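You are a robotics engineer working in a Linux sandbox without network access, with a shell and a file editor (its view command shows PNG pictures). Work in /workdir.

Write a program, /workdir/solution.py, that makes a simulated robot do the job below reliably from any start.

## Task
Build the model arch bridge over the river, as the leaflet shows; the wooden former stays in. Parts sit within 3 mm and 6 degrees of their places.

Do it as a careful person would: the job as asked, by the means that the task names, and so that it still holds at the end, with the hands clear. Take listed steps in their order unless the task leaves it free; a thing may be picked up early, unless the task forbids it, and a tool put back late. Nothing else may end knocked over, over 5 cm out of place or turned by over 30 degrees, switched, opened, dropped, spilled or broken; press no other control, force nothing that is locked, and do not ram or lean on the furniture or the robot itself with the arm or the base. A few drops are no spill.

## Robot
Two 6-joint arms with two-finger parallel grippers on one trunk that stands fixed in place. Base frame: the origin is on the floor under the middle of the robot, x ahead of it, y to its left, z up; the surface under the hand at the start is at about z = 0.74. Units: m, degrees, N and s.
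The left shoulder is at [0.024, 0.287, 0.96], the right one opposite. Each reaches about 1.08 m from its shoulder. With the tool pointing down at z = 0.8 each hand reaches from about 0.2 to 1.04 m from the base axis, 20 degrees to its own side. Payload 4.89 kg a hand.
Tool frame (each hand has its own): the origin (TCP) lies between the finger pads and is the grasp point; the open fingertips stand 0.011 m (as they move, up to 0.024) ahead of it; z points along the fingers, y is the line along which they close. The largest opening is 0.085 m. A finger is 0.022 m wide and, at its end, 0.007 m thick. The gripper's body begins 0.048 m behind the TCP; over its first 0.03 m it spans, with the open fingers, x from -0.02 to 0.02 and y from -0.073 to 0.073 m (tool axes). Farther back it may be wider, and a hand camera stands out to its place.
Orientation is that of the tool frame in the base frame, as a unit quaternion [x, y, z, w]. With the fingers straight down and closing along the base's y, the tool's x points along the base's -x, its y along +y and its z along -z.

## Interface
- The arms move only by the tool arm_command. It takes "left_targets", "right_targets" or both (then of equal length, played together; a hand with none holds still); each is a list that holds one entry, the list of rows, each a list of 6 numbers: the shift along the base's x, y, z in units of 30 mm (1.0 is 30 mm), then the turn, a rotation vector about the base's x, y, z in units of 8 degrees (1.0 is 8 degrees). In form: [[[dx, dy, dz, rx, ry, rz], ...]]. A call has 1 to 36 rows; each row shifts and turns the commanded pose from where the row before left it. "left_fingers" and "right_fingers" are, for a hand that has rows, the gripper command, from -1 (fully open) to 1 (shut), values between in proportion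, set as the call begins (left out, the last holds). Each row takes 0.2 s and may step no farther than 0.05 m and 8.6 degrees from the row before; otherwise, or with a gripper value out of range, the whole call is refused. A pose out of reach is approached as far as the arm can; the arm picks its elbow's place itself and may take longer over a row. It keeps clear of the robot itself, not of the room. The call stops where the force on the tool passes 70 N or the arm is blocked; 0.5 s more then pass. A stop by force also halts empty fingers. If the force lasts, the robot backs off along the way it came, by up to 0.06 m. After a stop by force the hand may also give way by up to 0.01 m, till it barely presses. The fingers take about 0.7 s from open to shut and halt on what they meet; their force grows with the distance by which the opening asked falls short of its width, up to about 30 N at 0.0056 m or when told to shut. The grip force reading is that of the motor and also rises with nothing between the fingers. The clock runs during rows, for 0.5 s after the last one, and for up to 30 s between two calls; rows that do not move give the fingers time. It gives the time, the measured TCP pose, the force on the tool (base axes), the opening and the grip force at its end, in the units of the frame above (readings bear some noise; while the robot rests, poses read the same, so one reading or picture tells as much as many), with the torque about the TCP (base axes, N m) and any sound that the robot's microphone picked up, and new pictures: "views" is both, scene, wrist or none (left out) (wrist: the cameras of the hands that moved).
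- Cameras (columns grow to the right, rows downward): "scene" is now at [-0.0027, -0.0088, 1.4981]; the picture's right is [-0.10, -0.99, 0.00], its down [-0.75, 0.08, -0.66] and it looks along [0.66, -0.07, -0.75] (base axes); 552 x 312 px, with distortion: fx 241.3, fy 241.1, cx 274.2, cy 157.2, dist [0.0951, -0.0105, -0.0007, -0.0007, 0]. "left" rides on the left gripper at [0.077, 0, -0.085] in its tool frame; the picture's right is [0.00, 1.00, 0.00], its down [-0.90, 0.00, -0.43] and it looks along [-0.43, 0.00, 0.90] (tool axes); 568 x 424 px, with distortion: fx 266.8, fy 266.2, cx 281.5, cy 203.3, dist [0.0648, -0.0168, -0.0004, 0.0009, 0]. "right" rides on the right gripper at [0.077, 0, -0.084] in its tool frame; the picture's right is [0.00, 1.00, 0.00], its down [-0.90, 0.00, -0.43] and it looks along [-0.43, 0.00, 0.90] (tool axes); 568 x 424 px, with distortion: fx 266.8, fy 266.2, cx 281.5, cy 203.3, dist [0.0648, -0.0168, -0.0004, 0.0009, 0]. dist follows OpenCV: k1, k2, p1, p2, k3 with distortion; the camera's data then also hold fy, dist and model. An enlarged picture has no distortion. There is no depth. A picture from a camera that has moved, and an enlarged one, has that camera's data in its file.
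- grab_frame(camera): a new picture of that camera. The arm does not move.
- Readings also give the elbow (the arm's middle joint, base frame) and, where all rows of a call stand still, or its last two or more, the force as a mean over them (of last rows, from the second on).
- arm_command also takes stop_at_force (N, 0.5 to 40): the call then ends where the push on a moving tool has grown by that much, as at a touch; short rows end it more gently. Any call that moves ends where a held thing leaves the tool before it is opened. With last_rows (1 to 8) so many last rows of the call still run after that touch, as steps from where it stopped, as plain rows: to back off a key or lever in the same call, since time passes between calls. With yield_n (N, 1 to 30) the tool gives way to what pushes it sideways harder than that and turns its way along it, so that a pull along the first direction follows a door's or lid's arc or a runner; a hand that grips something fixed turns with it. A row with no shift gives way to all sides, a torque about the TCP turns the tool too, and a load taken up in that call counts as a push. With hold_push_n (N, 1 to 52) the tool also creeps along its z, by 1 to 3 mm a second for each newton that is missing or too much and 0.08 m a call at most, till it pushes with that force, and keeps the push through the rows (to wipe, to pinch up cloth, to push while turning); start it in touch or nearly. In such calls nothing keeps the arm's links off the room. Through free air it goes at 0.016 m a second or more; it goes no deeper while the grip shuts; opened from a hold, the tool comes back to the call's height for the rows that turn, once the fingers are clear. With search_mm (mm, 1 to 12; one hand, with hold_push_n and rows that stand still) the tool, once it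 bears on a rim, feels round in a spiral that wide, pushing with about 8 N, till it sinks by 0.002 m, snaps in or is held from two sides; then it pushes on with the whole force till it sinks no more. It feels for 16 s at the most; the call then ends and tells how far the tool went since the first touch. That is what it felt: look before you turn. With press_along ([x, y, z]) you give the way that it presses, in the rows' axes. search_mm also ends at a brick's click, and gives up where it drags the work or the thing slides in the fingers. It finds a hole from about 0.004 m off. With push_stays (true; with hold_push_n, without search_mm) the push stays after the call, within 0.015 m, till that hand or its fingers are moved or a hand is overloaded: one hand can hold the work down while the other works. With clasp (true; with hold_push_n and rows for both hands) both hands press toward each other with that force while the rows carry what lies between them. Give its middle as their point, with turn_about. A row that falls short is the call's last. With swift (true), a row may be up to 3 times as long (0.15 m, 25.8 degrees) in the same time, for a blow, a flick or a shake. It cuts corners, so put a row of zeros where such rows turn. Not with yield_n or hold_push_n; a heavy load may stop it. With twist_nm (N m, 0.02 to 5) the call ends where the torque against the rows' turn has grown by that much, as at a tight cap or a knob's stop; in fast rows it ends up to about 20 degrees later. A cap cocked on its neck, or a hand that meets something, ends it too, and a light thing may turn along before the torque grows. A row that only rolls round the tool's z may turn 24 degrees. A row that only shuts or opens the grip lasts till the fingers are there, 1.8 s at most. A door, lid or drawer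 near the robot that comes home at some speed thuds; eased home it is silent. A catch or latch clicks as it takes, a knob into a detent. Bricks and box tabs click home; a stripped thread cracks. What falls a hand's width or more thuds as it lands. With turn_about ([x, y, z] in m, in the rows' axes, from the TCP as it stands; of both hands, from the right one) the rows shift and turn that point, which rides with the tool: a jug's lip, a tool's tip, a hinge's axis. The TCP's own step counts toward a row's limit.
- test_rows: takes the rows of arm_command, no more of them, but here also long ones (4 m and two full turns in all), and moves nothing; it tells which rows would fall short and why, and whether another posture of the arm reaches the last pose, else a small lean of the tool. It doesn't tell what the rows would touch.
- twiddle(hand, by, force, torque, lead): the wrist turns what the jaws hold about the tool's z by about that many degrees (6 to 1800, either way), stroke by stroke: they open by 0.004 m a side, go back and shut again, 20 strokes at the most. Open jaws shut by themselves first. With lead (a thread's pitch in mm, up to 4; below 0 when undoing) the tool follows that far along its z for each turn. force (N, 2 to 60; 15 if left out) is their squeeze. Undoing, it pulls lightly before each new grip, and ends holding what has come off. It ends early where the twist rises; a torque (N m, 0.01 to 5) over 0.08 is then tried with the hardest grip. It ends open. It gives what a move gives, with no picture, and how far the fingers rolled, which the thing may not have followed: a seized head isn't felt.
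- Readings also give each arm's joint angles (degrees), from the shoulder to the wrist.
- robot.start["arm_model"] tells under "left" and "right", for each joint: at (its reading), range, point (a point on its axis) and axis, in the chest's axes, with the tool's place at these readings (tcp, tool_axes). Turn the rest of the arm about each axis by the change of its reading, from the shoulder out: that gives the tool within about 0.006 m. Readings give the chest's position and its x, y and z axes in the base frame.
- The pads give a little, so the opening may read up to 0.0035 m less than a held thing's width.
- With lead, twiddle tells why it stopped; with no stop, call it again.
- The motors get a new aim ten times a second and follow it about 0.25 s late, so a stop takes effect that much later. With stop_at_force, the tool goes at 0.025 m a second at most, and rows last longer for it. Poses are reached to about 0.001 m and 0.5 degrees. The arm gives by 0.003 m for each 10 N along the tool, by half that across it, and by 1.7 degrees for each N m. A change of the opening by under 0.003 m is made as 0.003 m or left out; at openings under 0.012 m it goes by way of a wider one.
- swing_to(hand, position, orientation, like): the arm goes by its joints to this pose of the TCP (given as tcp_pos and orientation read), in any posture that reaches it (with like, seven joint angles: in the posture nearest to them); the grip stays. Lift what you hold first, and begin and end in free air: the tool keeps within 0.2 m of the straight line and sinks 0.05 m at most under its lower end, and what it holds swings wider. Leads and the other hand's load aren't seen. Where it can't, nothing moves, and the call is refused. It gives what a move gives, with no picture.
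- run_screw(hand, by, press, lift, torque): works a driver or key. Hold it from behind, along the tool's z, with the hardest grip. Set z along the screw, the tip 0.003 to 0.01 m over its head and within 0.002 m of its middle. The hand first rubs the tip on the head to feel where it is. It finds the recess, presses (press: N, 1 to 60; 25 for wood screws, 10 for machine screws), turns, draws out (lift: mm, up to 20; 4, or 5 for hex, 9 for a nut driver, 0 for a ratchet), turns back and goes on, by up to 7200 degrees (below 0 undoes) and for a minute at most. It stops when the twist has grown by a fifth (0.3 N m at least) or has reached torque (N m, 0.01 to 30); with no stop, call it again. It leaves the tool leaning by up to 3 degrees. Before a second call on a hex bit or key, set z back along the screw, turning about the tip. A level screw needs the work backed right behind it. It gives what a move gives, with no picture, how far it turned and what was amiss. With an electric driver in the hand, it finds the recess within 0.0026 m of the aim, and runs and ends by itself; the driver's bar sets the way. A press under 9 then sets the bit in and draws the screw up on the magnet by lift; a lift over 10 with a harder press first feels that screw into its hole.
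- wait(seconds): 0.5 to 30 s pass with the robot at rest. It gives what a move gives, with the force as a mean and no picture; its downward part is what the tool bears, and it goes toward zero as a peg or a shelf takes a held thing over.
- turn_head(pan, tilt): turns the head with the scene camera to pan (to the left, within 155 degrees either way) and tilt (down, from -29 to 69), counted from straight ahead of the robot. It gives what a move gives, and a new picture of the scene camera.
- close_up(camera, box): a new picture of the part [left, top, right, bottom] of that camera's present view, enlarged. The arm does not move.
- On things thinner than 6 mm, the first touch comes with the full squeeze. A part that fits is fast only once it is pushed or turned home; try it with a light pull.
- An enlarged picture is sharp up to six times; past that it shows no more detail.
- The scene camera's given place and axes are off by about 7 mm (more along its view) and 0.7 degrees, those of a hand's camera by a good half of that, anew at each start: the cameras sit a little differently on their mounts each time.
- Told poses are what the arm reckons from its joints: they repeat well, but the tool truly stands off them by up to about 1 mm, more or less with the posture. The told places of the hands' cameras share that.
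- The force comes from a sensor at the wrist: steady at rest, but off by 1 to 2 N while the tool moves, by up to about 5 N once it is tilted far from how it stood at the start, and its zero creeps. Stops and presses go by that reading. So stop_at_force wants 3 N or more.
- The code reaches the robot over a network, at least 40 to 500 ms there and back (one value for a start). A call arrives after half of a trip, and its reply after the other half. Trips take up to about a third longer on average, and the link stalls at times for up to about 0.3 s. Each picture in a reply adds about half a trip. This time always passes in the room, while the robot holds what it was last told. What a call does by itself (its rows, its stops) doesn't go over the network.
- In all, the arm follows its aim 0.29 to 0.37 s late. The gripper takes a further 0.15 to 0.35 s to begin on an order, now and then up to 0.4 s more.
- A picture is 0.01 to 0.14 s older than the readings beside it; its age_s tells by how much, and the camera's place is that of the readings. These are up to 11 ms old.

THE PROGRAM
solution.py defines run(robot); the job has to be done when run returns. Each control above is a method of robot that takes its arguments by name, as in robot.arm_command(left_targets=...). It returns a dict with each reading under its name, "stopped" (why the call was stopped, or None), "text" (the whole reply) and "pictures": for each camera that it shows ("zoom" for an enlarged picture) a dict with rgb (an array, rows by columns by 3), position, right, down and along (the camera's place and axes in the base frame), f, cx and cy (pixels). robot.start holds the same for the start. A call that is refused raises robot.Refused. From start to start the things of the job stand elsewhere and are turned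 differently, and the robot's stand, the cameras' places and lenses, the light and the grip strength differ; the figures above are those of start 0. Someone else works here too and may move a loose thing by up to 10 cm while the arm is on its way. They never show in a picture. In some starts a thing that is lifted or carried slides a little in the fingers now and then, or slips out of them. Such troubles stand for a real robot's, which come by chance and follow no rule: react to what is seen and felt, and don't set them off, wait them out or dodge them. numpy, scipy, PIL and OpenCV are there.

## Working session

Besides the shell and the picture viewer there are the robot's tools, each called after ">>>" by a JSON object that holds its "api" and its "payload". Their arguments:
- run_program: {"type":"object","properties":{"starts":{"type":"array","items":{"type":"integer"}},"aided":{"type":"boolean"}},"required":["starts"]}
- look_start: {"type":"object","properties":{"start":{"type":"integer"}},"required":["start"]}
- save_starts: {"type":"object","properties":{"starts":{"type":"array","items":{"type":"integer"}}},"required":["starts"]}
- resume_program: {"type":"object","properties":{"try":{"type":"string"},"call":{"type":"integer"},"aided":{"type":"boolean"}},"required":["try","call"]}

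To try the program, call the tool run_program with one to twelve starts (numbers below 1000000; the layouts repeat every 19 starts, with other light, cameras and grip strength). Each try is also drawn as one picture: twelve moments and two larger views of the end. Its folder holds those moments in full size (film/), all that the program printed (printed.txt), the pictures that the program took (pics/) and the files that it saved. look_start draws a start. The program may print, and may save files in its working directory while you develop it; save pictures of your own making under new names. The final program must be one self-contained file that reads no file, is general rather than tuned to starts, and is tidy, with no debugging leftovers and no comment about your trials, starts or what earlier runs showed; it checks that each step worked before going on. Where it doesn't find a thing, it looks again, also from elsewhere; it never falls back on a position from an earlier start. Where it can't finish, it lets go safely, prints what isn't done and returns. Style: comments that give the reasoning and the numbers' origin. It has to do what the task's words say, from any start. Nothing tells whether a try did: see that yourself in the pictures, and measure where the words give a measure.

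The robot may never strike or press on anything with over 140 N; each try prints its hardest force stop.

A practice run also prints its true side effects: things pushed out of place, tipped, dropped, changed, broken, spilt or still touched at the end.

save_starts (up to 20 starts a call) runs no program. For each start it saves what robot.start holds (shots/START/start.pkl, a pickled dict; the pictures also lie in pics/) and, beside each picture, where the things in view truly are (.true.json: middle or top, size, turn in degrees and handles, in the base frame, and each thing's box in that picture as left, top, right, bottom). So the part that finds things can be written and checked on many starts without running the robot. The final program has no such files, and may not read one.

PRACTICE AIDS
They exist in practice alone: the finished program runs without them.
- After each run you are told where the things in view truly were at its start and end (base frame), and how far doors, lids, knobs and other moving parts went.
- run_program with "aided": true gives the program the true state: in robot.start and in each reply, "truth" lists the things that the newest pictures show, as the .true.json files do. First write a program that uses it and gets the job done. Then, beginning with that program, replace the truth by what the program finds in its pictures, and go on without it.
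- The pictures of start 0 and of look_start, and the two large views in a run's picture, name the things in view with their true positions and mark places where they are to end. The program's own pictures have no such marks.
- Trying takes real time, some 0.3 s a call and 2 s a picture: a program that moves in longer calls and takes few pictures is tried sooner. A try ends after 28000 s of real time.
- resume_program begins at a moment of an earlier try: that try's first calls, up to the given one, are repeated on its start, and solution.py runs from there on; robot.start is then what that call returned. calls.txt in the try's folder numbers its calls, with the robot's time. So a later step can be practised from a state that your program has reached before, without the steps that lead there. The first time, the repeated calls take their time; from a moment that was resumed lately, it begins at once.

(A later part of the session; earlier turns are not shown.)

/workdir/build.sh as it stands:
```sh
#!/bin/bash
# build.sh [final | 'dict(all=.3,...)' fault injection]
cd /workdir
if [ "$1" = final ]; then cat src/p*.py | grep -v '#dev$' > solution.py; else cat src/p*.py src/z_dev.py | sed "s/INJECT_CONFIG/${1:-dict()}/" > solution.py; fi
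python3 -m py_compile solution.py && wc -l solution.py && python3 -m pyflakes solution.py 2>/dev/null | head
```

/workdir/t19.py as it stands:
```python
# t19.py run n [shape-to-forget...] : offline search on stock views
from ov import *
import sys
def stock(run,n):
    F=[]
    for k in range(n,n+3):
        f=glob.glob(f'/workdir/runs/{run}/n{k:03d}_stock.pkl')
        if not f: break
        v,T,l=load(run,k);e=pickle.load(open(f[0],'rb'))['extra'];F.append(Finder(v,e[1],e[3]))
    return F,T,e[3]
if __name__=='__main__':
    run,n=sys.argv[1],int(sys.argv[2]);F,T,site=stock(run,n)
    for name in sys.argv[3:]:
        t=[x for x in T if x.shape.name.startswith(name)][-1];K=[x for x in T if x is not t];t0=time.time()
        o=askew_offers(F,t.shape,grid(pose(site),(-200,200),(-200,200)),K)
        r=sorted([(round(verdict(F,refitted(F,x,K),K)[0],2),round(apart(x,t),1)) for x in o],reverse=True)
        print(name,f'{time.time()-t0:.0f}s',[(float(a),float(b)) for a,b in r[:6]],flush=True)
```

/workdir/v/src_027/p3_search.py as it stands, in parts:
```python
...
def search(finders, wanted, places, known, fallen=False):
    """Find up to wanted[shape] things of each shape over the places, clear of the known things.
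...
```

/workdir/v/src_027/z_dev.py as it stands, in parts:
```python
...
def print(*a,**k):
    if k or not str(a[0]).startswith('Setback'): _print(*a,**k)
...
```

```bash
cd /workdir && cat devlib.py | head -60; echo ----; cat t21.py; echo ----; for f in t2[2-9].py t3[0-7].py; do echo "$f: $(head -2 $f | tr '\n' ' ' | cut -c1-150)"; done; nproc
```

```text
import numpy as np, pickle
from scipy.spatial.transform import Rotation as Rot
DOWN=np.diag([-1.,1,-1])
def Rz(a): return Rot.from_euler('z',a,degrees=True).as_matrix()
def Ry(a): return Rot.from_euler('y',a,degrees=True).as_matrix()
def Rx(a): return Rot.from_euler('x',a,degrees=True).as_matrix()
def tool(yaw,tilt=0,roll=0): return Rz(yaw)@DOWN@Ry(tilt)@Rx(roll)
class Dev:
    def __init__(s,robot):
        s.r=robot; s.last=robot.start; s.log=[]
    def pose(s,h): return np.array(s.last[h+'_tcp_pos']),Rot.from_quat(s.last[h+'_orientation']).as_matrix()
    def move(s,h,p,R,step=0.04,ang=8,hold=1,**k):
        while True:
            p0,R0=s.pose(h)
            d=np.array(p)-p0; w=Rot.from_matrix(R@R0.T).as_rotvec(degrees=True)
            n=int(max(1,np.ceil(np.linalg.norm(d)/step),np.ceil(np.linalg.norm(w)/ang)))
            m=min(n,36-hold)
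            rows=[list(d/n/0.03)+list(w/n/8)]*m+[[0]*6]*hold
            s.last=s.r.arm_command(**{h+'_targets':[rows]},**k)
            if m==n or s.last['stopped']: break
        p1,R1=s.pose(h)
        if s.last['stopped'] or np.linalg.norm(p1-p)>.003: print('move',h,np.round(p,4),'err mm',np.round((p1-p)*1000,2),'deg',np.round(Rot.from_matrix(R1@R.T).as_rotvec(degrees=True),2),s.last['stopped'],s.last['clock'],s.last[h+'_joint angles'],s.last[h+'_wrist_force'],s.last[h+'_opening'])
        return s.last
    def keep(s,tag,h,pic):
        p,R=s.pose(h) if h!='scene' else (None,None)
        s.log.append(dict(tag=tag,hand=h,p=p,R=R,pic=pic,opening=s.last.get(h+'_opening'),joints=s.last.get(h+'_joint angles')))
    def grab(s,h,tag=''):
        r=s.r.grab_frame(camera=h); s.keep(tag,h,r['pictures'][h]); return r['pictures'][h]
    def zoom(s,h,box,tag=''):
        r=s.r.close_up(camera=h,box=[int(b) for b in box]); s.keep(tag,h,r['pictures']['zoom']); return r['pictures']['zoom']
    def save(s): pickle.dump(s.log,open('log.pkl','wb'))
def look_pose(target,dist,yaw,tilt=0,roll=0,up=10):
    "tool pose whose camera sees target 'up' degrees above the picture's middle"
    R=tool(yaw,tilt,roll)
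    a=np.radians(25.5-up)
    ray=np.array([-np.sin(a),0,np.cos(a)])
    return np.array(target)-R@(np.array([.077,0,-.085])+ray*dist),R
def ik(h,p,R):
    s=1 if h=='left' else -1
    z=R[:,2]; W=np.array(p)-0.242*z-[0.06,s*0.42,0.96]
    rr=np.hypot(W[0],W[1])
    r=np.sqrt(max(rr*rr-0.134**2,1e-6)); phi=np.arctan2(W[1],W[0])+s*np.arctan2(0.134,r)
    u=np.array([np.cos(phi),np.sin(phi),0]);v=np.array([-u[1],u[0],0])
    a=np.cross(z,v);a/=np.linalg.norm(a)
    return np.hypot(r-0.1*a@u,W[2]-0.1*a[2])
def project(pic,X):
    X=np.atleast_2d(X)-pic['position']
    z=X@pic['along'];x=X@pic['right']/z;y=X@pic['down']/z
    if 'dist' in pic:
        k1,k2,p1,p2,k3=pic['dist'];r2=x*x+y*y;g=1+k1*r2+k2*r2*r2+k3*r2**3
        x,y=x*g+2*p1*x*y+p2*(r2+2*x*x),y*g+p1*(r2+2*y*y)+2*p2*x*y
    return np.c_[pic['f']*x+pic['cx'],pic.get('fy',pic['f'])*y+pic['cy']]
def cam_at(d,h):
    p,R=d.pose(h);c=dict(d.r.start['pictures'][h])
    c.update(position=p+R@[.077,0,-.0845],right=R@[0,1,0],down=R@[-.9026,0,-.4305],along=R@[-.4305,0,.9026]);return c
def box_of(c,X,r):
    u=project(c,X)[0];k=r*c['f']/np.linalg.norm(np.array(X)-c['position'])
    return [max(0,u[0]-k*1.34),max(0,u[1]-k),min(568,u[0]+k*1.34),min(424,u[1]+k)]
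----
# t21.py run:n ... : take_stock offline on stock views, then plan
from t19 import *
from t13 import *
def case(run,n):
    F,T,site=stock(run,n)
    e=pickle.load(open(glob.glob(f'/workdir/runs/{run}/n{n:03d}_stock.pkl')[0],'rb'))['extra'];nf,nl=e[4:6]
    b=Builder(Fake());b.base=T[0];b.fixtures=T[:nf];b.loose=T[nf:nf+nl];b.lay_out()
    for t in T[nf+nl:]:
        b.built.append(Thing(t.shape,min((s for sh,se in b.steps if sh is t.shape for s in se),key=lambda s:norm(s-t.pose))))
    it=iter([[f] for f in F] if len(F)==3 else [[]]*(3-len(F))+[[f] for f in F]);b.hand_finder=b.head_finder=lambda *a:list(next(it));b.outlooks=lambda:iter(());_c=b.close_outlook(site,200);b.close_outlook=lambda s,z:(_c[0],grid(pose(np.r_[s[:2],b.table]),(-z,z),(-z,z)))
    return b,site
if __name__=='__main__':
  for a in sys.argv[1:]:
    run,n=a.split(':');b,site=case(run,int(n));L0=[(t.shape,t.middle) for t in b.loose];B0=list(b.built);t0=time.time();b.take_stock(site)
    print(a,f'{time.time()-t0:.0f}s','new:',*[f'{t.shape.name[:9]} {t.score:.2f} {t.middle.round()} r{rest_of(t)};' for t in b.loose if not any(s is t.shape and norm(m-t.middle)<5 for s,m in L0)],
      'unbuilt:',*[t.shape.name[:6] for t in B0 if t not in b.built],'missing:',*[s.name[:6] for s in b.missing()],end=' ',flush=True)
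    if os.environ.get('P'):
        t0=time.time();b.carry=lambda m:print('carry',m.thing.shape.name,m.side,round(m.cost),m.goal[:3,3].round(),end='');b.drag=lambda t,s,tool,sl,p:print('drag',s,tool[:3,3].round(),tool[:3,2].round(2),sl.round(),end='');b.hand_over=lambda t,s,*a:print('handover',s,end='')
        try: b.next_part()
        except Trouble as e: print(e,end='')
        print(f' {time.time()-t0:.0f}s',end='')
    print(flush=True)
----
t22.py: import sys;src=open('t21.py').read().split('shape,seats=')[0];exec(src) pickle.dump([(t.shape.name,t.pose) for t in b.things()],open('v/case28.pkl','w
t23.py: # t23.py out size cols run:n:x,y,z ... : raw crops round points from ov import * 
t24.py: # t24.py runs : covered wedges in stock views, against the truth from t19 import * 
t25.py: from t21 import * import re 
t26.py: from t21 import * b,site=case('019_start24',129) 
t27.py: from ov import * import re 
t28.py: from ov import * ims=[];lab=[] 
t29.py: from ov import * import re 
t30.py: from t19 import * from tr import truths 
t31.py: from t19 import * ims=[];lab=[] 
t32.py: # t32.py run : offline survey, time and memory from ov import * 
t33.py: from t21 import * b,site=case('023_start55',152) 
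t34.py: from tr import * L=truths('runs/'+sys.argv[1]) 
t35.py: import sys,glob,pickle,re exec(''.join(l for f in sorted(glob.glob('src/p*.py')) for l in open(f) if not l.rstrip().endswith('#dev'))) 
t36.py: from ov import * v,T,l=load('025_start51',74);h,T2,_=load('025_start51',75) 
t37.py: import glob,re,numpy as np,os rows=[] 
2
```

```bash
cd /workdir && cat t13.py | head -40; echo ---; cat t19.py | head -30; echo ---; cat ov.py; ./build.sh
```

```text
# offline planner test: t13.py layouts...
from dv import *
import sys
class Fake:
    start=dict(pictures=dict(scene=0,left=0,right=0),left_tcp_pos=[.4,.58,1.08],right_tcp_pos=[.4,-.58,1.08],left_orientation=[0,1,0,0],right_orientation=[0,1,0,0])
def settle(shape,place):
    thing=Thing(shape,place)
    thing.pose = pose(thing.middle) @ upending(-place[:3, :3] @ rests(shape)[rest_of(thing)][2, :3]) @ shift(*-thing.middle) @ place
    thing.pose = shift(z=740 - thing.corners[:, 2].min()) @ thing.pose
    return thing
def simulate(fx,loose,stopat=None,built=0,hook=None):
    b=Builder(Fake());b.base=fx[0];b.fixtures=fx;b.loose=loose;b.steps=[(sh,[b.base.pose@x for x in se]) for sh,se in STEPS];o=[]
    tl=lambda T:round(float(angle_between(-T[2,:3],Z)))
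    for k in range(40):
        if not b.open_steps(): break
        shape,seats=b.open_steps()[0]
        if hook: hook(b,shape,o)
        t1=time.time();a=next(filter(None,b.choices(shape,seats)),None);dt=time.time()-t1
        if not a:
            o.append(f'{shape.name[:4].upper()}:NONE({dt:.0f}s)');b.loose.remove([t for t in b.loose if t.shape is shape][0]);b.built.append(Thing(shape,seats[0]));continue
        if a.func.__name__=='hand_over':
            t,side,give,op,place,take=a.args;b.loose.remove(t);o.append(f'{t.shape.name[:4]}:HO({dt:.0f}s)')
            h=b.hands[-side];h.aim=place@inv(take.grip);opt=[Grasp(None,take.grip,take.width)],[(0,-side)];T=Thing(t.shape,place)
            m=b.to_seat([T],seats,b.things(),opt) or b.to_table(T,np.inf,b.things(),opt)
            if not m: o.append('NOPUT');b.built.append(Thing(shape,seats[0]));continue
        elif a.func.__name__=='drag':
            t=a.args[0];t.pose=shift(*a.args[-1])@t.pose;o.append(f'{t.shape.name[:4]}:DRAG({dt:.0f}s)');continue
        else:
            m=a.args[0];b.loose.remove(m.thing)
        if any(m.goal is x for x in seats):
            b.built.append(Thing(shape,m.goal))
            if m.cost>13 or dt>15: o.append(f"{shape.name[:4]}:{'LR'[m.side<0]}{m.cost:.0f}/t{tl(m.grasp.tool) if m.grasp.tool is not None else '-'},{tl(m.put)}({dt:.0f}s)")
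        else:
            t=settle(m.thing.shape,m.put@m.grasp.grip);b.loose.append(t);o.append(f'{t.shape.name[:4]}:T{rest_of(m.thing)}>{rest_of(t)}({dt:.0f}s)')
    return o
if __name__=='__main__':
    for s in map(int,sys.argv[1:]):
        t0=time.time();o=simulate(fixtures(s),true_things(s));print(s,f'{time.time()-t0:.0f}s',' '.join(o),flush=True)
---
# t19.py run n [shape-to-forget...] : offline search on stock views
from ov import *
import sys
def stock(run,n):
    F=[]
    for k in range(n,n+3):
        f=glob.glob(f'/workdir/runs/{run}/n{k:03d}_stock.pkl')
        if not f: break
        v,T,l=load(run,k);e=pickle.load(open(f[0],'rb'))['extra'];F.append(Finder(v,e[1],e[3]))
    return F,T,e[3]
if __name__=='__main__':
    run,n=sys.argv[1],int(sys.argv[2]);F,T,site=stock(run,n)
    for name in sys.argv[3:]:
        t=[x for x in T if x.shape.name.startswith(name)][-1];K=[x for x in T if x is not t];t0=time.time()
        o=askew_offers(F,t.shape,grid(pose(site),(-200,200),(-200,200)),K)
        r=sorted([(round(verdict(F,refitted(F,x,K),K)[0],2),round(apart(x,t),1)) for x in o],reverse=True)
        print(name,f'{time.time()-t0:.0f}s',[(float(a),float(b)) for a,b in r[:6]],flush=True)
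---
# ov.py run out cols scale n...   overlays of noted views
from dv import *
import sys
SH={s.name:s for s in list(KIT)+[BASE,STAND,RACK,LEAFLET]}
def load(run,n):
    f=glob.glob(f'/workdir/runs/{run}*/n{int(n):03d}_*.pkl')[0];d=pickle.load(open(f,'rb'))
    return View(d['rgb'],d['camera'],d['f'],d['centre'],d['screens']),[Thing(SH[a],b) for a,b in d['things']],os.path.basename(f)[:-4]
if __name__=='__main__':
    ims=[];lab=[]
    for n in sys.argv[5:]:
        r,n=n.split(':') if ':' in n else (sys.argv[1],n)
        v,T,l=load(r,n);v.rgb=255*(v.rgb/255)**.8;ims.append(draw(v,T,1) if T else v.rgb.astype(np.uint8));lab.append(l)
    show(ims,sys.argv[2],int(sys.argv[3]),float(sys.argv[4]),lab)
2329 solution.py
```

>>> {"api": "run_program", "payload": {"starts": [83], "aided": true}}

```text
start 83: the program ran to its end; ended at 2447 s after 935 calls; force stops 0; side effects: none; picture: runs/031_start83/film.png
truly, at the start (base frame, m): brick abutment middle [0.72, 0.208, 0.765], turned 175.0 degrees; curved brick spandrel middle [0.798, 0.182, 0.763], turned 102.0 degrees; brick abutment middle [0.621, -0.129, 0.765], turned 165.0 degrees; curved brick spandrel middle [0.721, -0.121, 0.763], turned 141.0 degrees; wooden arch former middle [0.883, 0.171, 0.77], turned -86.0 degrees; brick arch segment middle [0.693, 0.009, 0.749], turned 17.0 degrees; brick arch segment middle [0.609, 0.019, 0.749], turned -49.0 degrees; brick arch segment middle [0.944, 0.143, 0.749], turned -155.0 degrees; brick arch segment middle [0.602, 0.147, 0.749], turned 57.0 degrees; keystone middle [0.761, -0.274, 0.749], turned -37.0 degrees; road deck middle [0.938, -0.109, 0.746], turned -85.0 degrees; parapet wall middle [0.845, 0.272, 0.751], turned 5.0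 degrees; parapet wall middle [0.733, -0.343, 0.751], turned -7.0 degrees; model poplar tree middle [0.962, -0.28, 0.791], turned 89.0 degrees; model poplar tree middle [0.514, -0.102, 0.791], turned 137.0 degrees; plastered partition middle [0.711, -0.433, 0.79], turned -90.0 degrees
truly, at the end (base frame, m): brick abutment middle [0.806, -0.11, 0.773], turned -90.0 degrees; curved brick spandrel middle [0.806, 0.038, 0.815], turned 90.0 degrees; brick abutment middle [0.806, 0.05, 0.773], turned 90.0 degrees; curved brick spandrel middle [0.806, -0.098, 0.815], turned -90.0 degrees; wooden arch former middle [0.806, -0.03, 0.78], turned 90.0 degrees; brick arch segment middle [0.806, 0.018, 0.797], turned 90.0 degrees; brick arch segment middle [0.806, -0.078, 0.797], turned -90.0 degrees; brick arch segment middle [0.806, -0.003, 0.813], turned -90.0 degrees; brick arch segment middle [0.805, -0.057, 0.813], turned -90.0 degrees; keystone middle [0.806, -0.031, 0.819], turned 90.0 degrees; road deck middle [0.805, -0.03, 0.834], turned -90.0 degrees; parapet wall middle [0.785, -0.03, 0.846], turned 90.0 degrees; parapet wall middle [0.825, -0.03, 0.846], turned 90.0 degrees; model poplar tree middle [0.859, -0.122, 0.795], turned -101.0 degrees; model poplar tree middle [0.859, 0.062, 0.795], turned -103.0 degrees; door panel middle [0.711, -0.523, 0.775], turned -90.0 degrees
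```

```bash
cd /workdir; grep -E "TROUBLE|move |drag|handover|missing|doubtful|CRASH" runs/031_start83/log.txt | cut -c1-230 | head -120
```

```text
[49 141s 95r] move spandrel right [ 720.85 -120.98  762.58] 0 7.01 to [ 525.32 -250.08  739.84] [-0. -0. -1.] [-0.  0. -1.] 57.40 57.40
[78 229s 158r] move abutment left [ 620.72 -128.75  765.33] 0 1.50 to [805.3   49.95 747.83] [-0. -0. -1.] [-0.  0. -1.] 57.60 57.60
[94 267s 184r] move abutment left [720.21 207.28 765.34] 0 0.77 to [ 805.31 -110.05  747.83] [-0.21  0.02 -0.98] [-0.   -0.21 -0.98] 57.60 57.60
[110 302s 210r] move former left [883.34 170.92 769.63] 0 0.00 to [805.3  -30.05 749.83] [ 0.  0. -1.] [-0.  0. -1.] 46 46
[128 342s 247r] move arch segment left [692.53   9.42 748.73] 0 5.89 to [805.3   11.93 791.24] [ 0.53  0.16 -0.83] [-0.   -0.24 -0.97] 57.20 57.20
[147 386s 280r] move arch segment right [608.53  19.37 748.74] 0 7.39 to [805.31 -72.04 791.24] [ 0.37 -0.42 -0.83] [-0.    0.24 -0.97] 57.20 57.20
[164 429s 311r] move arch segment right [600.81 146.85 748.74] 0 1.05 to [805.31 -53.04 805.05] [-0.07 -0.12 -0.99] [-0.    0.28 -0.96] 57.20 57.20
[171 450s 323r] TROUBLE the arch segment is no longer in the fingers
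[191 493s 363r] missing #51 arch segm 0.88 [594. 153. 749.]; [0]
[205 533s 387r] move arch segment right [594.43 152.7  748.73] 0 2.55 to [805.31 -53.04 805.05] [ 0.08  0.12 -0.99] [-0.    0.28 -0.96] 57.20 57.20
[221 571s 417r] move arch segment left [943.17 143.59 748.73] 0 3.76 to [805.31  -7.07 805.05] [ 0.19  0.09 -0.98] [-0.   -0.21 -0.98] 57.20 57.20
[241 619s 450r] move keystone right [ 760.83 -274.71  748.73] 0 1.50 to [805.31 -30.05 809.93] [-0. -0. -1.] [-0.  0. -1.] 60.10 60.10
[261 670s 487r] move spandrel right [ 525.64 -250.34  762.58] 0 0.00 to [805.31 -98.05 791.83] [-0.  0. -1.] [-0.  0. -1.] 57.40 57.40
[268 690s 498r] TROUBLE the spandrel is no longer in the fingers
[284 718s 532r] missing #74 spandrel 0.84 [ 717. -167.  762.]; [0]
[284 718s 534r] move spandrel left [797.83 182.47 762.58] 0 1.50 to [805.3   37.95 791.83] [ 0.  0. -1.] [-0.  0. -1.] 57.40 57.40
[301 772s 568r] move spandrel right [ 716.86 -166.86  762.25] 0 1.50 to [805.31 -98.05 791.83] [ 0.   -0.01 -1.  ] [-0. -0. -1.] 57.40 57.40
[322 823s 605r] move deck right [ 937.77 -109.36  745.67] 0 10.01 to [805.31 -30.05 828.23] [-0.03  0.41 -0.91] [-0.    0.41 -0.91] 69 69
[338 855s 636r] move parapet right [ 732.56 -342.98  750.68] 0 3.09 to [825.31 -30.05 835.13] [-0. -0. -1.] [-0.  0. -1.] 22.50 22.50
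[354 897s 669r] move parapet left [844.71 272.41 750.68] 0 4.59 to [785.31 -30.06 835.13] [-0.  0. -1.] [-0.  0. -1.] 22.50 22.50
[372 947s 714r] move tree left [ 512.76 -102.64  790.84] 0 0.02 to [859.3   61.95 743.83] [ 0.  0. -1.] [-0.  0. -1.] 43.80 43.80
[381 982s 734r] TROUBLE the tree is no longer in the fingers
[396 1014s 762r] missing #104 tree 0.70 [861.  60. 795.]; [0]
[400 1014s 768r] missing #105 []
[405 1031s 779r] missing #106 tree 0.85 [862.  60. 794.]; [0]
[405 1031s 792r] move tree left [861.96  59.68 793.66] 0 4.39 to [859.3   61.95 743.83] [-0.    0.05 -1.  ] [-0.04  0.   -1.  ] 43.80 43.80
[412 1069s 810r] TROUBLE the tree is no longer in the fingers
[427 1106s 839r] missing #111 tree 0.65 [850. 117. 755.]; [1]
[431 1106s 845r] missing #112 []
[436 1124s 858r] missing #113 tree 0.68 [850. 117. 754.]; [1]
[442 1146s 875r] missing #114 tree 0.46 [ 935. -272.  811.]; [0]
[450 1171s 893r] missing #115 tree 0.73 [850. 117. 754.]; [1]
[456 1193s 910r] missing #116 []
[462 1212s 928r] missing #117 []
[468 1231s 942r] missing #118 []
[484 1275s 973r] missing #122 tree 0.70 [850. 117. 755.]; [1]
[502 1314s 1003r] missing #126 []
[502 1314s 1003r] doubtful tree 0.70 [849.79 117.35 755.22]
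[516 1353s 1031r] move tree left [849.76 117.14 755.22] 1 24.61 to [725.28 229.94 739.84] [-0.18 -0.79 -0.59] [-0.    0.67 -0.75] 43.80 43.80
[550 1442s 1097r] move tree left [725.46 231.07 790.83] 0 4.09 to [859.3   61.95 743.83] [ 0. -0. -1.] [-0.  0. -1.] 43.80 43.80
[567 1493s 1137r] move tree right [ 961.81 -279.79  790.82] 0 4.09 to [ 859.31 -122.05  743.83] [ 0.14  0.   -0.99] [-0.13  0.04 -0.99] 43.80 43.80
[575 1526s 1156r] TROUBLE the tree is no longer in the fingers
[591 1555s 1182r] missing #146 tree 0.67 [ 951. -293.  754.]; [1]
[595 1555s 1189r] missing #147 tree 0.68 [ 948. -292.  754.]; [1]
[600 1573s 1201r] missing #148 []
[606 1593s 1219r] missing #149 tree 0.70 [ 951. -293.  754.]; [1]
[612 1615s 1236r] missing #150 []
[618 1637s 1255r] missing #151 tree 0.73 [ 952. -293.  752.]; [1]
[624 1657s 1272r] missing #152 []
[630 1675s 1288r] missing #153 []
[640 1694s 1305r] missing #156 tree 0.68 [ 951. -293.  754.]; [1]
[640 1694s 1305r] doubtful tree 0.68 [ 951.27 -292.7   754.14]
[654 1728s 1334r] move tree right [ 951.27 -292.7   754.14] 1 6.83 to [ 597.73 -230.36  752.07] [ 0.12 -0.04 -0.99] [-0.05 -0.12 -0.99] 43.80 43.80
[662 1757s 1351r] TROUBLE the tree is no longer in the fingers
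[680 1789s 1377r] missing #164 tree 0.72 [ 948. -288.  754.]; [1]
[684 1789s 1384r] missing #165 tree 0.73 [ 944. -287.  754.]; [1]
[689 1806s 1395r] missing #166 []
[695 1825s 1411r] missing #167 tree 0.73 [ 948. -288.  754.]; [1]
[701 1846s 1429r] missing #168 []
[707 1868s 1447r] missing #169 tree 0.76 [ 948. -288.  754.]; [1]
[721 1901s 1475r] move tree right [ 948.16 -287.93  754.14] 1 9.41 to [ 604.46 -281.43  752.07] [ 0.14  0.05 -0.99] [ 0.13 -0.06 -0.99] 43.80 43.80
[729 1931s 1490r] TROUBLE the tree is no longer in the fingers
[745 1961s 1518r] missing #177 tree 0.65 [ 932. -212.  755.]; [1]
[749 1961s 1525r] missing #178 []
[754 1979s 1536r] missing #179 []
[760 1999s 1554r] missing #180 tree 0.71 [ 933. -213.  752.]; [1]
[768 2023s 1576r] missing #181 []
[776 2049s 1597r] missing #182 tree 0.70 [ 933. -212.  753.]; [1]
[782 2070s 1617r] missing #183 []
[788 2088s 1635r] missing #184 []
[804 2124s 1665r] missing #188 tree 0.66 [ 932. -212.  755.]; [1]
[804 2124s 1665r] doubtful tree 0.66 [ 932.41 -212.2   754.51]
[820 2165s 1700r] move tree right [ 932.41 -212.2   754.51] 1 10.18 to [ 652.05 -301.14  752.07] [ 0.03  0.16 -0.99] [ 0.13  0.05 -0.99] 43.80 43.80
[837 2215s 1743r] move tree right [ 643.65 -251.54  754.14] 1 20.62 to [ 605.33 -270.07  739.84] [ 0.19 -0.54 -0.82] [ 0.   -0.81 -0.59] 43.80 43.80
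[853 2258s 1775r] move tree right [ 604.98 -269.23  790.83] 0 6.25 to [ 859.31 -122.05  743.83] [ 0.04 -0.13 -0.99] [-0.13  0.04 -0.99] 43.80 43.80
[871 2305s 1809r] TROUBLE the tree doesn't look right in its seat
[887 2336s 1836r] move tree right [ 857.21 -121.39  794.99] 0 15.24 to [ 859.31 -122.05  743.83] [-0.07 -0.02 -1.  ] [-0.12  0.   -0.99] 43.80 43.80
```

```bash
cd /workdir && awk -F'[][ ]' '$2>=372' runs/031_start83/log.txt | grep -vE "recheck|stock|missing|guides|overhead|placedhead" | cut -c1-200 | head -90; cat src/p5_robot.py | sed -n '60,175p'
```

```text
[372 947s 708r] placed #98 0.92 0.65 [-0.04  0.38 -0.16] [ 0.08 -0.7  -0.12]
[372 947s 714r] move tree left [ 512.76 -102.64  790.84] 0 0.02 to [859.3   61.95 743.83] [ 0.  0. -1.] [-0.  0. -1.] 43.80 43.80
[377 968s 724r] confirm #100 0.78 0.98 [0.84 0.42 0.71]
[380 976s 728r] shut 29.60 29.80 [-0.2  0.7  0.6] [ 0.31  0.03  0.07 -0.24 -0.09  0.22]
[381 982s 734r] stopped left stopped in row 27 (left hand): the held thing left the tool; the comma [-0.6  0.4  0.2] [859.41  61.41 844.32] 27.60
[381 982s 734r] TROUBLE the tree is no longer in the fingers
[405 1031s 792r] move tree left [861.96  59.68 793.66] 0 4.39 to [859.3   61.95 743.83] [-0.    0.05 -1.  ] [-0.04  0.   -1.  ] 43.80 43.80
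[407 1057s 803r] confirm #107 0.65 0.99 [0.28 0.08 1.79]
[410 1066s 807r] stopped left stopped in row 4 (left hand): the held thing left the tool; the comman [-0.4  0.2  0.3] [862.61  58.81 814.22] 29.60
[411 1068s 809r] stopped left stopped in row 4 (left hand): the held thing left the tool; the comman [-0.3  0.4  0.5] [862.61  58.71 814.32] 29.60
[411 1068s 809r] shut 29.60 29.80 [-0.3  0.4  0.5] [-0.07 -0.01  0.09  0.07  0.04 -0.07]
[412 1069s 810r] stopped left stopped in row 6 (left hand): the held thing left the tool; the comman [-0.1  0.7 -0.3] [862.51  58.51 899.32] 28.10
[412 1069s 810r] TROUBLE the tree is no longer in the fingers
[502 1314s 1003r] doubtful tree 0.70 [849.79 117.35 755.22]
[516 1353s 1031r] move tree left [849.76 117.14 755.22] 1 24.61 to [725.28 229.94 739.84] [-0.18 -0.79 -0.59] [-0.    0.67 -0.75] 43.80 43.80
[519 1369s 1039r] confirm #130 0.66 0.94 [-0.46  0.25 -0.12]
[522 1376s 1042r] shut 29.60 29.80 [ 1.5  1.6 -0.4] [-0.81  0.3   0.66 -0.11  0.37  0.1 ]
[525 1384s 1050r] over #131 [ 0.54 -0.36 -0.05  0.2  -0.49 -0.31] 0.93
[527 1391s 1055r] seat [-0.13 -0.88 -0.08  0.37  0.07 -0.09] [-1.1  0.7  7.4]
[532 1398s 1060r] confirm #133 0.68 0.83 [0.18 1.13 3.95]
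[550 1442s 1097r] move tree left [725.46 231.07 790.83] 0 4.09 to [859.3   61.95 743.83] [ 0. -0. -1.] [-0.  0. -1.] 43.80 43.80
[552 1461s 1105r] confirm #137 0.82 0.97 [-0.11 -1.33 -0.91]
[555 1468s 1110r] shut 29.10 29.80 [-0.1  0.7  0.5] [ 0.36  0.77 -0.12 -0.36  0.02 -0.09]
[559 1479s 1121r] over #138 [ 0.31 -0.25 -0.27  0.53  0.42 -0.51] 0.92
[561 1487s 1126r] seat [ 0.74  0.15 -1.   -0.04 -0.08 -0.  ] [-0.4  0.6  3.5]
[567 1493s 1132r] placed #140 0.94 1.64 [-0.69  0.07 -0.45] [ 0.02 -1.    0.58]
[567 1493s 1137r] move tree right [ 961.81 -279.79  790.82] 0 4.09 to [ 859.31 -122.05  743.83] [ 0.14  0.   -0.99] [-0.13  0.04 -0.99] 43.80 43.80
[571 1515s 1149r] confirm #142 0.77 0.99 [ 0.01 -0.14 -1.75]
[574 1523s 1153r] shut 29.60 29.80 [0.9 0.  0. ] [ 0.34 -0.12 -0.3  -0.33  0.43 -0.16]
[575 1526s 1156r] stopped right stopped in row 12 (right hand): the held thing left the tool; the comm [ 1.  -0.4 -0.1] [ 939.49 -248.51  899.28] 28.10
[575 1526s 1156r] TROUBLE the tree is no longer in the fingers
[640 1694s 1305r] doubtful tree 0.68 [ 951.27 -292.7   754.14]
[654 1728s 1334r] move tree right [ 951.27 -292.7   754.14] 1 6.83 to [ 597.73 -230.36  752.07] [ 0.12 -0.04 -0.99] [-0.05 -0.12 -0.99] 43.80 43.80
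[657 1747s 1344r] confirm #160 0.54 0.99 [ 0.01 -0.52 -0.03]
[660 1753s 1348r] stopped right stopped in row 4 (right hand): the held thing left the tool; the comma [ 1.1 -0.4  0.1] [ 951.59 -284.61  768.68] 30.00
[661 1755s 1349r] stopped right stopped in row 4 (right hand): the held thing left the tool; the comma [ 1.  -0.2 -0.1] [ 951.59 -284.61  768.78] 31.20
[661 1755s 1349r] shut 31.20 29.80 [ 1.  -0.2 -0.1] [-0.46  0.49  0.11 -0.29  0.15 -0.49]
[662 1757s 1351r] stopped right stopped in row 7 (right hand): the held thing left the tool; the comma [ 0.6 -0.4 -0.8] [ 927.19 -282.31  813.68] 28.40
[662 1757s 1351r] TROUBLE the tree is no longer in the fingers
[721 1901s 1475r] move tree right [ 948.16 -287.93  754.14] 1 9.41 to [ 604.46 -281.43  752.07] [ 0.14  0.05 -0.99] [ 0.13 -0.06 -0.99] 43.80 43.80
[724 1921s 1484r] confirm #173 0.50 0.98 [ 0.04  0.18 -0.11]
[727 1927s 1487r] stopped right stopped in row 4 (right hand): the held thing left the tool; the comma [1.  0.2 0. ] [ 947.89 -280.71  770.08] 29.60
[728 1928s 1488r] stopped right stopped in row 4 (right hand): the held thing left the tool; the comma [0.9 0.2 0. ] [ 947.79 -280.71  770.18] 29.60
[728 1928s 1488r] shut 29.60 29.80 [0.9 0.2 0. ] [-0.11 -0.24  0.81 -0.11  0.45 -0.03]
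[729 1931s 1490r] stopped right stopped in row 8 (right hand): the held thing left the tool; the comma [1.3 0.7 0.4] [ 825.49 -266.11  815.28] 28.40
[729 1931s 1490r] TROUBLE the tree is no longer in the fingers
[804 2124s 1665r] doubtful tree 0.66 [ 932.41 -212.2   754.51]
[820 2165s 1700r] move tree right [ 932.41 -212.2   754.51] 1 10.18 to [ 652.05 -301.14  752.07] [ 0.03  0.16 -0.99] [ 0.13  0.05 -0.99] 43.80 43.80
[822 2183s 1709r] confirm #192 0.49 0.90 [-0.65  0.02 -0.05]
[825 2189s 1713r] stopped right stopped in row 4 (right hand): the held thing left the tool; the comma [0.6 0.5 0.3] [ 937.99 -218.51  769.28] 30.00
[826 2190s 1714r] shut 30.00 29.80 [0.2 0.2 0.4] [ 0.14  0.38 -0.62  0.09 -0.25  0.24]
[830 2201s 1722r] over #193 [-0.66 -4.43  6.12  0.25  6.98  3.97] 0.90
[832 2208s 1728r] seat [-0.6   0.11  0.94  0.01 -0.39  0.02] [-1.4 -0.2  9.3]
[837 2215s 1732r] confirm #195 0.62 0.99 [-0.37 -0.72  1.56]
[837 2215s 1743r] move tree right [ 643.65 -251.54  754.14] 1 20.62 to [ 605.33 -270.07  739.84] [ 0.19 -0.54 -0.82] [ 0.   -0.81 -0.59] 43.80 43.80
[839 2230s 1750r] confirm #196 0.63 0.99 [-0.07  0.4   0.01]
[842 2236s 1753r] shut 29.60 29.80 [ 0.9 -0.9  0.4] [-0.6   0.88 -0.68  0.06 -0.03 -0.  ]
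[846 2245s 1762r] over #197 [ 1.65  1.3  -1.26 -0.61  0.48  0.27] 0.95
[848 2252s 1767r] stopped right stopped in row 22 (right hand): the force on the tool changed by as mu [ 1.9 -2.1  0.3] [ 604.99 -254.71  808.38] 29.60
[848 2252s 1767r] seat [-0.53  0.57  2.84 -0.25  0.29  0.  ] [ 0.5 -0.5  0.4]
[853 2258s 1771r] confirm #199 0.85 1.00 [-0.35  0.84 -3.46]
[853 2258s 1775r] move tree right [ 604.98 -269.23  790.83] 0 6.25 to [ 859.31 -122.05  743.83] [ 0.04 -0.13 -0.99] [-0.13  0.04 -0.99] 43.80 43.80
[856 2272s 1783r] confirm #200 0.76 0.99 [ 0.15 -0.1   1.08]
[859 2279s 1787r] shut 29.60 29.80 [ 0.3 -0.2  0.5] [ 0.23  0.13  0.29 -0.17 -0.1   0.16]
[863 2291s 1798r] over #201 [ 0.01  0.   -0.25  0.15  0.21  0.  ] 0.96
[865 2299s 1804r] seat [ 0.2  -0.29 -0.72 -0.12 -0.12  0.25] [-0.4 -0.1  4.1]
[871 2305s 1809r] placed #203 0.92 5.09 [-2.35  0.64 -0.45] [-1.16 -2.73  0.53]
[871 2305s 1809r] TROUBLE the tree doesn't look right in its seat
[887 2336s 1836r] move tree right [ 857.21 -121.39  794.99] 0 15.24 to [ 859.31 -122.05  743.83] [-0.07 -0.02 -1.  ] [-0.12  0.   -0.99] 43.80 43.80
[889 2353s 1843r] confirm #208 0.44 1.00 [0.09 0.5  0.57]
[892 2361s 1848r] shut 29.10 29.80 [ 0.3 -0.4  0.7] [ 0.5   0.48 -0.78 -0.06 -0.21  0.09]
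[895 2364s 1852r] over #209 [ 0.22 -0.57  0.14  0.78  0.18  0.14] 0.89
[897 2373s 1858r] seat [ 0.78  0.39 -1.41 -0.32  0.15  0.11] [-0.4 -0.1  3.4]
[903 2380s 1864r] placed #211 0.94 0.95 [ 0.23 -0.34 -0.72] [ 0.04  0.3  -0.09]
[935 2447s 1913r] end 15 485
        self.side, self.reply = side, robot.start
        self.offset = np.zeros(3)  # of the true tool from the told one
        self.aim = self.tool  # rows add up on the commanded pose, so it is tracked here
        self.held = None       # a thing, with its pose in the tool's frame
        self.width = 0.0       # the opening at which the fingers shut on it
        self.empty = 0.0       # the opening under which it is gone
        self.came_from = None  # the last corner of the hand's last way
        self.home = pose((400, 580 * side, 1080), np.diag([-1.0, 1, -1]))  # out of the head's view

    @property
    def tool(self):
        return pose(1000 * np.array(self.reply[self.name + "_tcp_pos"]) + self.offset,
                    Rotation.from_quat(self.reply[self.name + "_orientation"]).as_matrix())

    @property
    def opening(self):
        return 1000 * self.reply[self.name + "_opening"]

    @property
    def force(self):
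        return np.array(self.reply[self.name + "_wrist_force"])

    @property
    def parked(self):
        return norm(self.tool[:3, 3] - self.home[:3, 3]) < 20

    @property
    def load(self):
        """The held thing, with its pose in the room."""
        return Thing(self.held.shape, self.tool @ self.held.pose)

    @property
    def screens(self):
        """Hand and arm, as they hide things from other cameras."""
        return [(gripper(self.opening).solids, self.tool), (Posture(self.side, self.tool).solids, np.eye(4))]

    def told(self, picture=None):
        # A picture's axes are told more finely than the tool's, but its place fits the TCP worse.
        lens = self.tool @ LENS
        return pose(lens[:3, 3], camera_pose(picture)[:3, :3]) if picture else lens

    def look(self, points, detail=0.0):
        fingers_and_palm = gripper(self.opening).solids[:5]
        return super().look(points, detail, [(fingers_and_palm, self.tool)])

    def play(self, poses, **options):
        """Pass through the poses, one each 0.2 s. Returns why the arm stopped early, or None."""
        rows = []
        for start, end in zip([self.aim] + poses, poses):
            row = difference(start, end) / (30, 30, 30, 8, 8, 8)
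            parts = int(max(norm(row[:3]), norm(row[3:])) / 1.05) + 1  # a row may turn 8.6 degrees
            rows += [(row / parts).tolist()] * parts
        for first in range(0, len(rows), 36):
            try:
                self.reply = self.robot.arm_command(**{self.name + "_targets": [rows[first:first + 36]]}, **options)
            except self.robot.Refused as refusal:
                raise Trouble(f"the {self.name} arm refused: {refusal}") from refusal
            self.aim, stopped = self.tool, self.reply["stopped"]
            if stopped:  #dev
                note("stopped", self.name, stopped[:70], self.force, self.tool[:3, 3], self.opening)  #dev
            if self.held and self.opening < self.empty:
                lost, self.held = self.load, None
                raise Trouble(f"the {lost.shape.name} is no longer in the fingers", lost.middle)
            if stopped:
                return stopped
        self.aim = poses[-1]
        return None

    def move(self, *corners, tolerance=3, **options):
        """Go through free air along straight lines, easing round the corners."""
        poses = []
        for start, end in zip((self.aim, *corners), corners):
            line = between(self.side, start, end, 15, 3.5)
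            poses += line[:1] + line[2:-1:2] + line[-1:] * 2
        end = corners[-1]
        stopped = self.play(poses, **options)
        if not stopped and norm(difference(end, self.tool)) > 2:
            stopped = self.play([end] * 5)  # a stretched arm is slow to arrive
        if not stopped and norm(difference(end, self.tool)) > 2:
            self.aim = self.tool
            stopped = self.play([end] * 5)
        miss = difference(end, self.tool)
        if stopped or norm(miss) > tolerance:
            self.aim = self.tool
            raise Trouble(stopped or f"the {self.name} arm fell short by {miss.round(1)}", self.tool[:3, 3])
        # Half of what is left counts as a lasting offset of the commanded pose.
        self.aim = shift(*miss[:3] / 2) @ pose(end[:3, 3], turn(miss[3:] / 2)[:3, :3] @ end[:3, :3])

    def feel(self, target, step, force):
        """Go straight to a pose in short rows, up to a push of `force` N."""
        return self.play(between(self.side, self.aim, target, step, 1), stop_at_force=force)

    def fingers(self, opening):
        """The option that asks for an opening; the command runs from 85.2 mm down to 0."""
        return {self.name + "_fingers": float(np.clip(1 - opening / 42.6, -1, 1))}

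    def open_to(self, opening):
        self.held = None
        if self.play([self.aim] * 4, **self.fingers(opening)):
            self.play([self.aim] * 4)  # a touch that comes and goes ends a call before the fingers are there

    def grip(self, shape, grasp, tool):
        """Shut on a thing for which the hand should be at `tool`. False if the width is wrong."""
        # A hard squeeze would shoot a crown far away if it slips; 2 mm still give over 20 N.
        asked = grasp.width - 2 if bulges(shape, grasp.width) else 0
        self.open_to(asked)
        self.empty = max(asked + 0.7, grasp.width - 4)
        note("shut", self.opening, grasp.width, self.force, difference(tool, self.tool))  #dev
        if self.empty < self.opening < grasp.width + 4:
            # The pads centre the thing between them; along them it keeps the arm's miss.
            miss = (inv(self.tool) @ tool)[:3, 3] * (1, 0, 1)
            self.held, self.width = Thing(shape, shift(*miss) @ grasp.grip), self.opening
        return self.held is not None

    def viewpoint(self, target, distance, sight, heading):
        """The tool pose whose camera sees a target along `sight`, with the fingers toward `heading`."""
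```

```bash
cd /workdir && cat > t40.py <<'EOF'
# t40.py : grips per shape over dev runs: opening at shut, stops at shut, natural losses
import glob,re,collections,sys
S=collections.defaultdict(lambda:[0,0,0]);rows=collections.defaultdict(list)
for f in sorted(glob.glob('runs/*/log.txt')):
    run=f.split('/')[1];L=open(f).read().splitlines();cur=None
    for i,l in enumerate(L):
        m=re.search(r'\] (move|handover) (arch segment|\w+) (left|right)',l)
        if m: cur=m.group(2);hand=m.group(3)
        m=re.search(r'\] shut ([\d.]+) ([\d.]+)',l)
        if m and cur:
            o,w=map(float,m.groups())
            if not w-4<o<w+4: continue
            st='left the tool' in L[i-1];res='ok';slid=''
            for k in L[i+1:]:
                if 'INJECT' in k: res='inj';break
                if 'no longer' in k: res='LOST';break
                if '] over #' in k:
                    v=[float(x) for x in re.search(r'\[([^\]]*)\] [\d.]+$',k).group(1).split()];slid=f'~{(v[0]**2+v[1]**2+v[2]**2)**.5:.0f}' if (v[0]**2+v[1]**2+v[2]**2)>6 else '';break
                if '] move ' in k: break
            if res!='inj':
                key=cur+(' gentle' if cur=='tree' and run>='022' else '');S[key][0]+=1;S[key][1]+=res=='LOST';S[key][2]+=bool(slid)
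            if cur=='tree': rows[run].append(f"{o:.1f}{hand[0]}{'!' if st else ''}{'' if res=='ok' else ':'+res}{slid}")
for k,v in S.items(): print(k,'grips %d lost %d slid %d'%tuple(v))
for r,v in rows.items(): print(r,*v)
EOF
python3 t40.py; grep -h "Setback" runs/027_*/printed.txt runs/029_*/printed.txt runs/030_*/printed.txt | sort | uniq -c | sort -rn
```

```text
     10 Setback: no former can be brought to its seat.
      5 Setback: the parapet is no longer in the fingers.
      4 Setback: the tree is no longer in the fingers.
      4 Setback: the abutment is no longer in the fingers.
      3 Setback: the tree doesn't look right in its seat.
      3 Setback: the fingers didn't shut on the parapet's width.
      3 Setback: the abutment isn't where it was thought to be.
      2 Setback: the spandrel is no longer in the fingers.
      2 Setback: the former is no longer in the fingers.
      2 Setback: the fingers didn't shut on the tree's width.
      2 Setback: the arch segment isn't where it was thought to be.
      2 Setback: the arch segment doesn't look right in its seat.
      1 Setback: the tree isn't where it was thought to be.
      1 Setback: the tree can't be seated as it sits in the fingers.
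      1 Setback: the parapet lies a little elsewhere.
      1 Setback: the deck isn't where it was thought to be.
      1 Setback: the deck is no longer in the fingers.
      1 Setback: the arch segment lies a little elsewhere.
      1 Setback: the arch segment is no longer in the fingers.
      1 Setback: the abutment lies a little elsewhere.Traceback (most recent call last):
  File "/workdir/t40.py", line 18, in <module>
    v=[float(x) for x in re.search(r'\[([^\]]*)\] [\d.]+$',k).group(1).split()];slid=f'~{(v[0]**2+v[1]**2+v[2]**2)**.5:.0f}' if (v[0]**2+v[1]**2+v[2]**2)>6 else '';break
                         ^^^^^^^^^^^^^^^^^^^^^^^^^^^^^^^^^^^^^^^^^^
AttributeError: 'NoneType' object has no attribute 'group'
```

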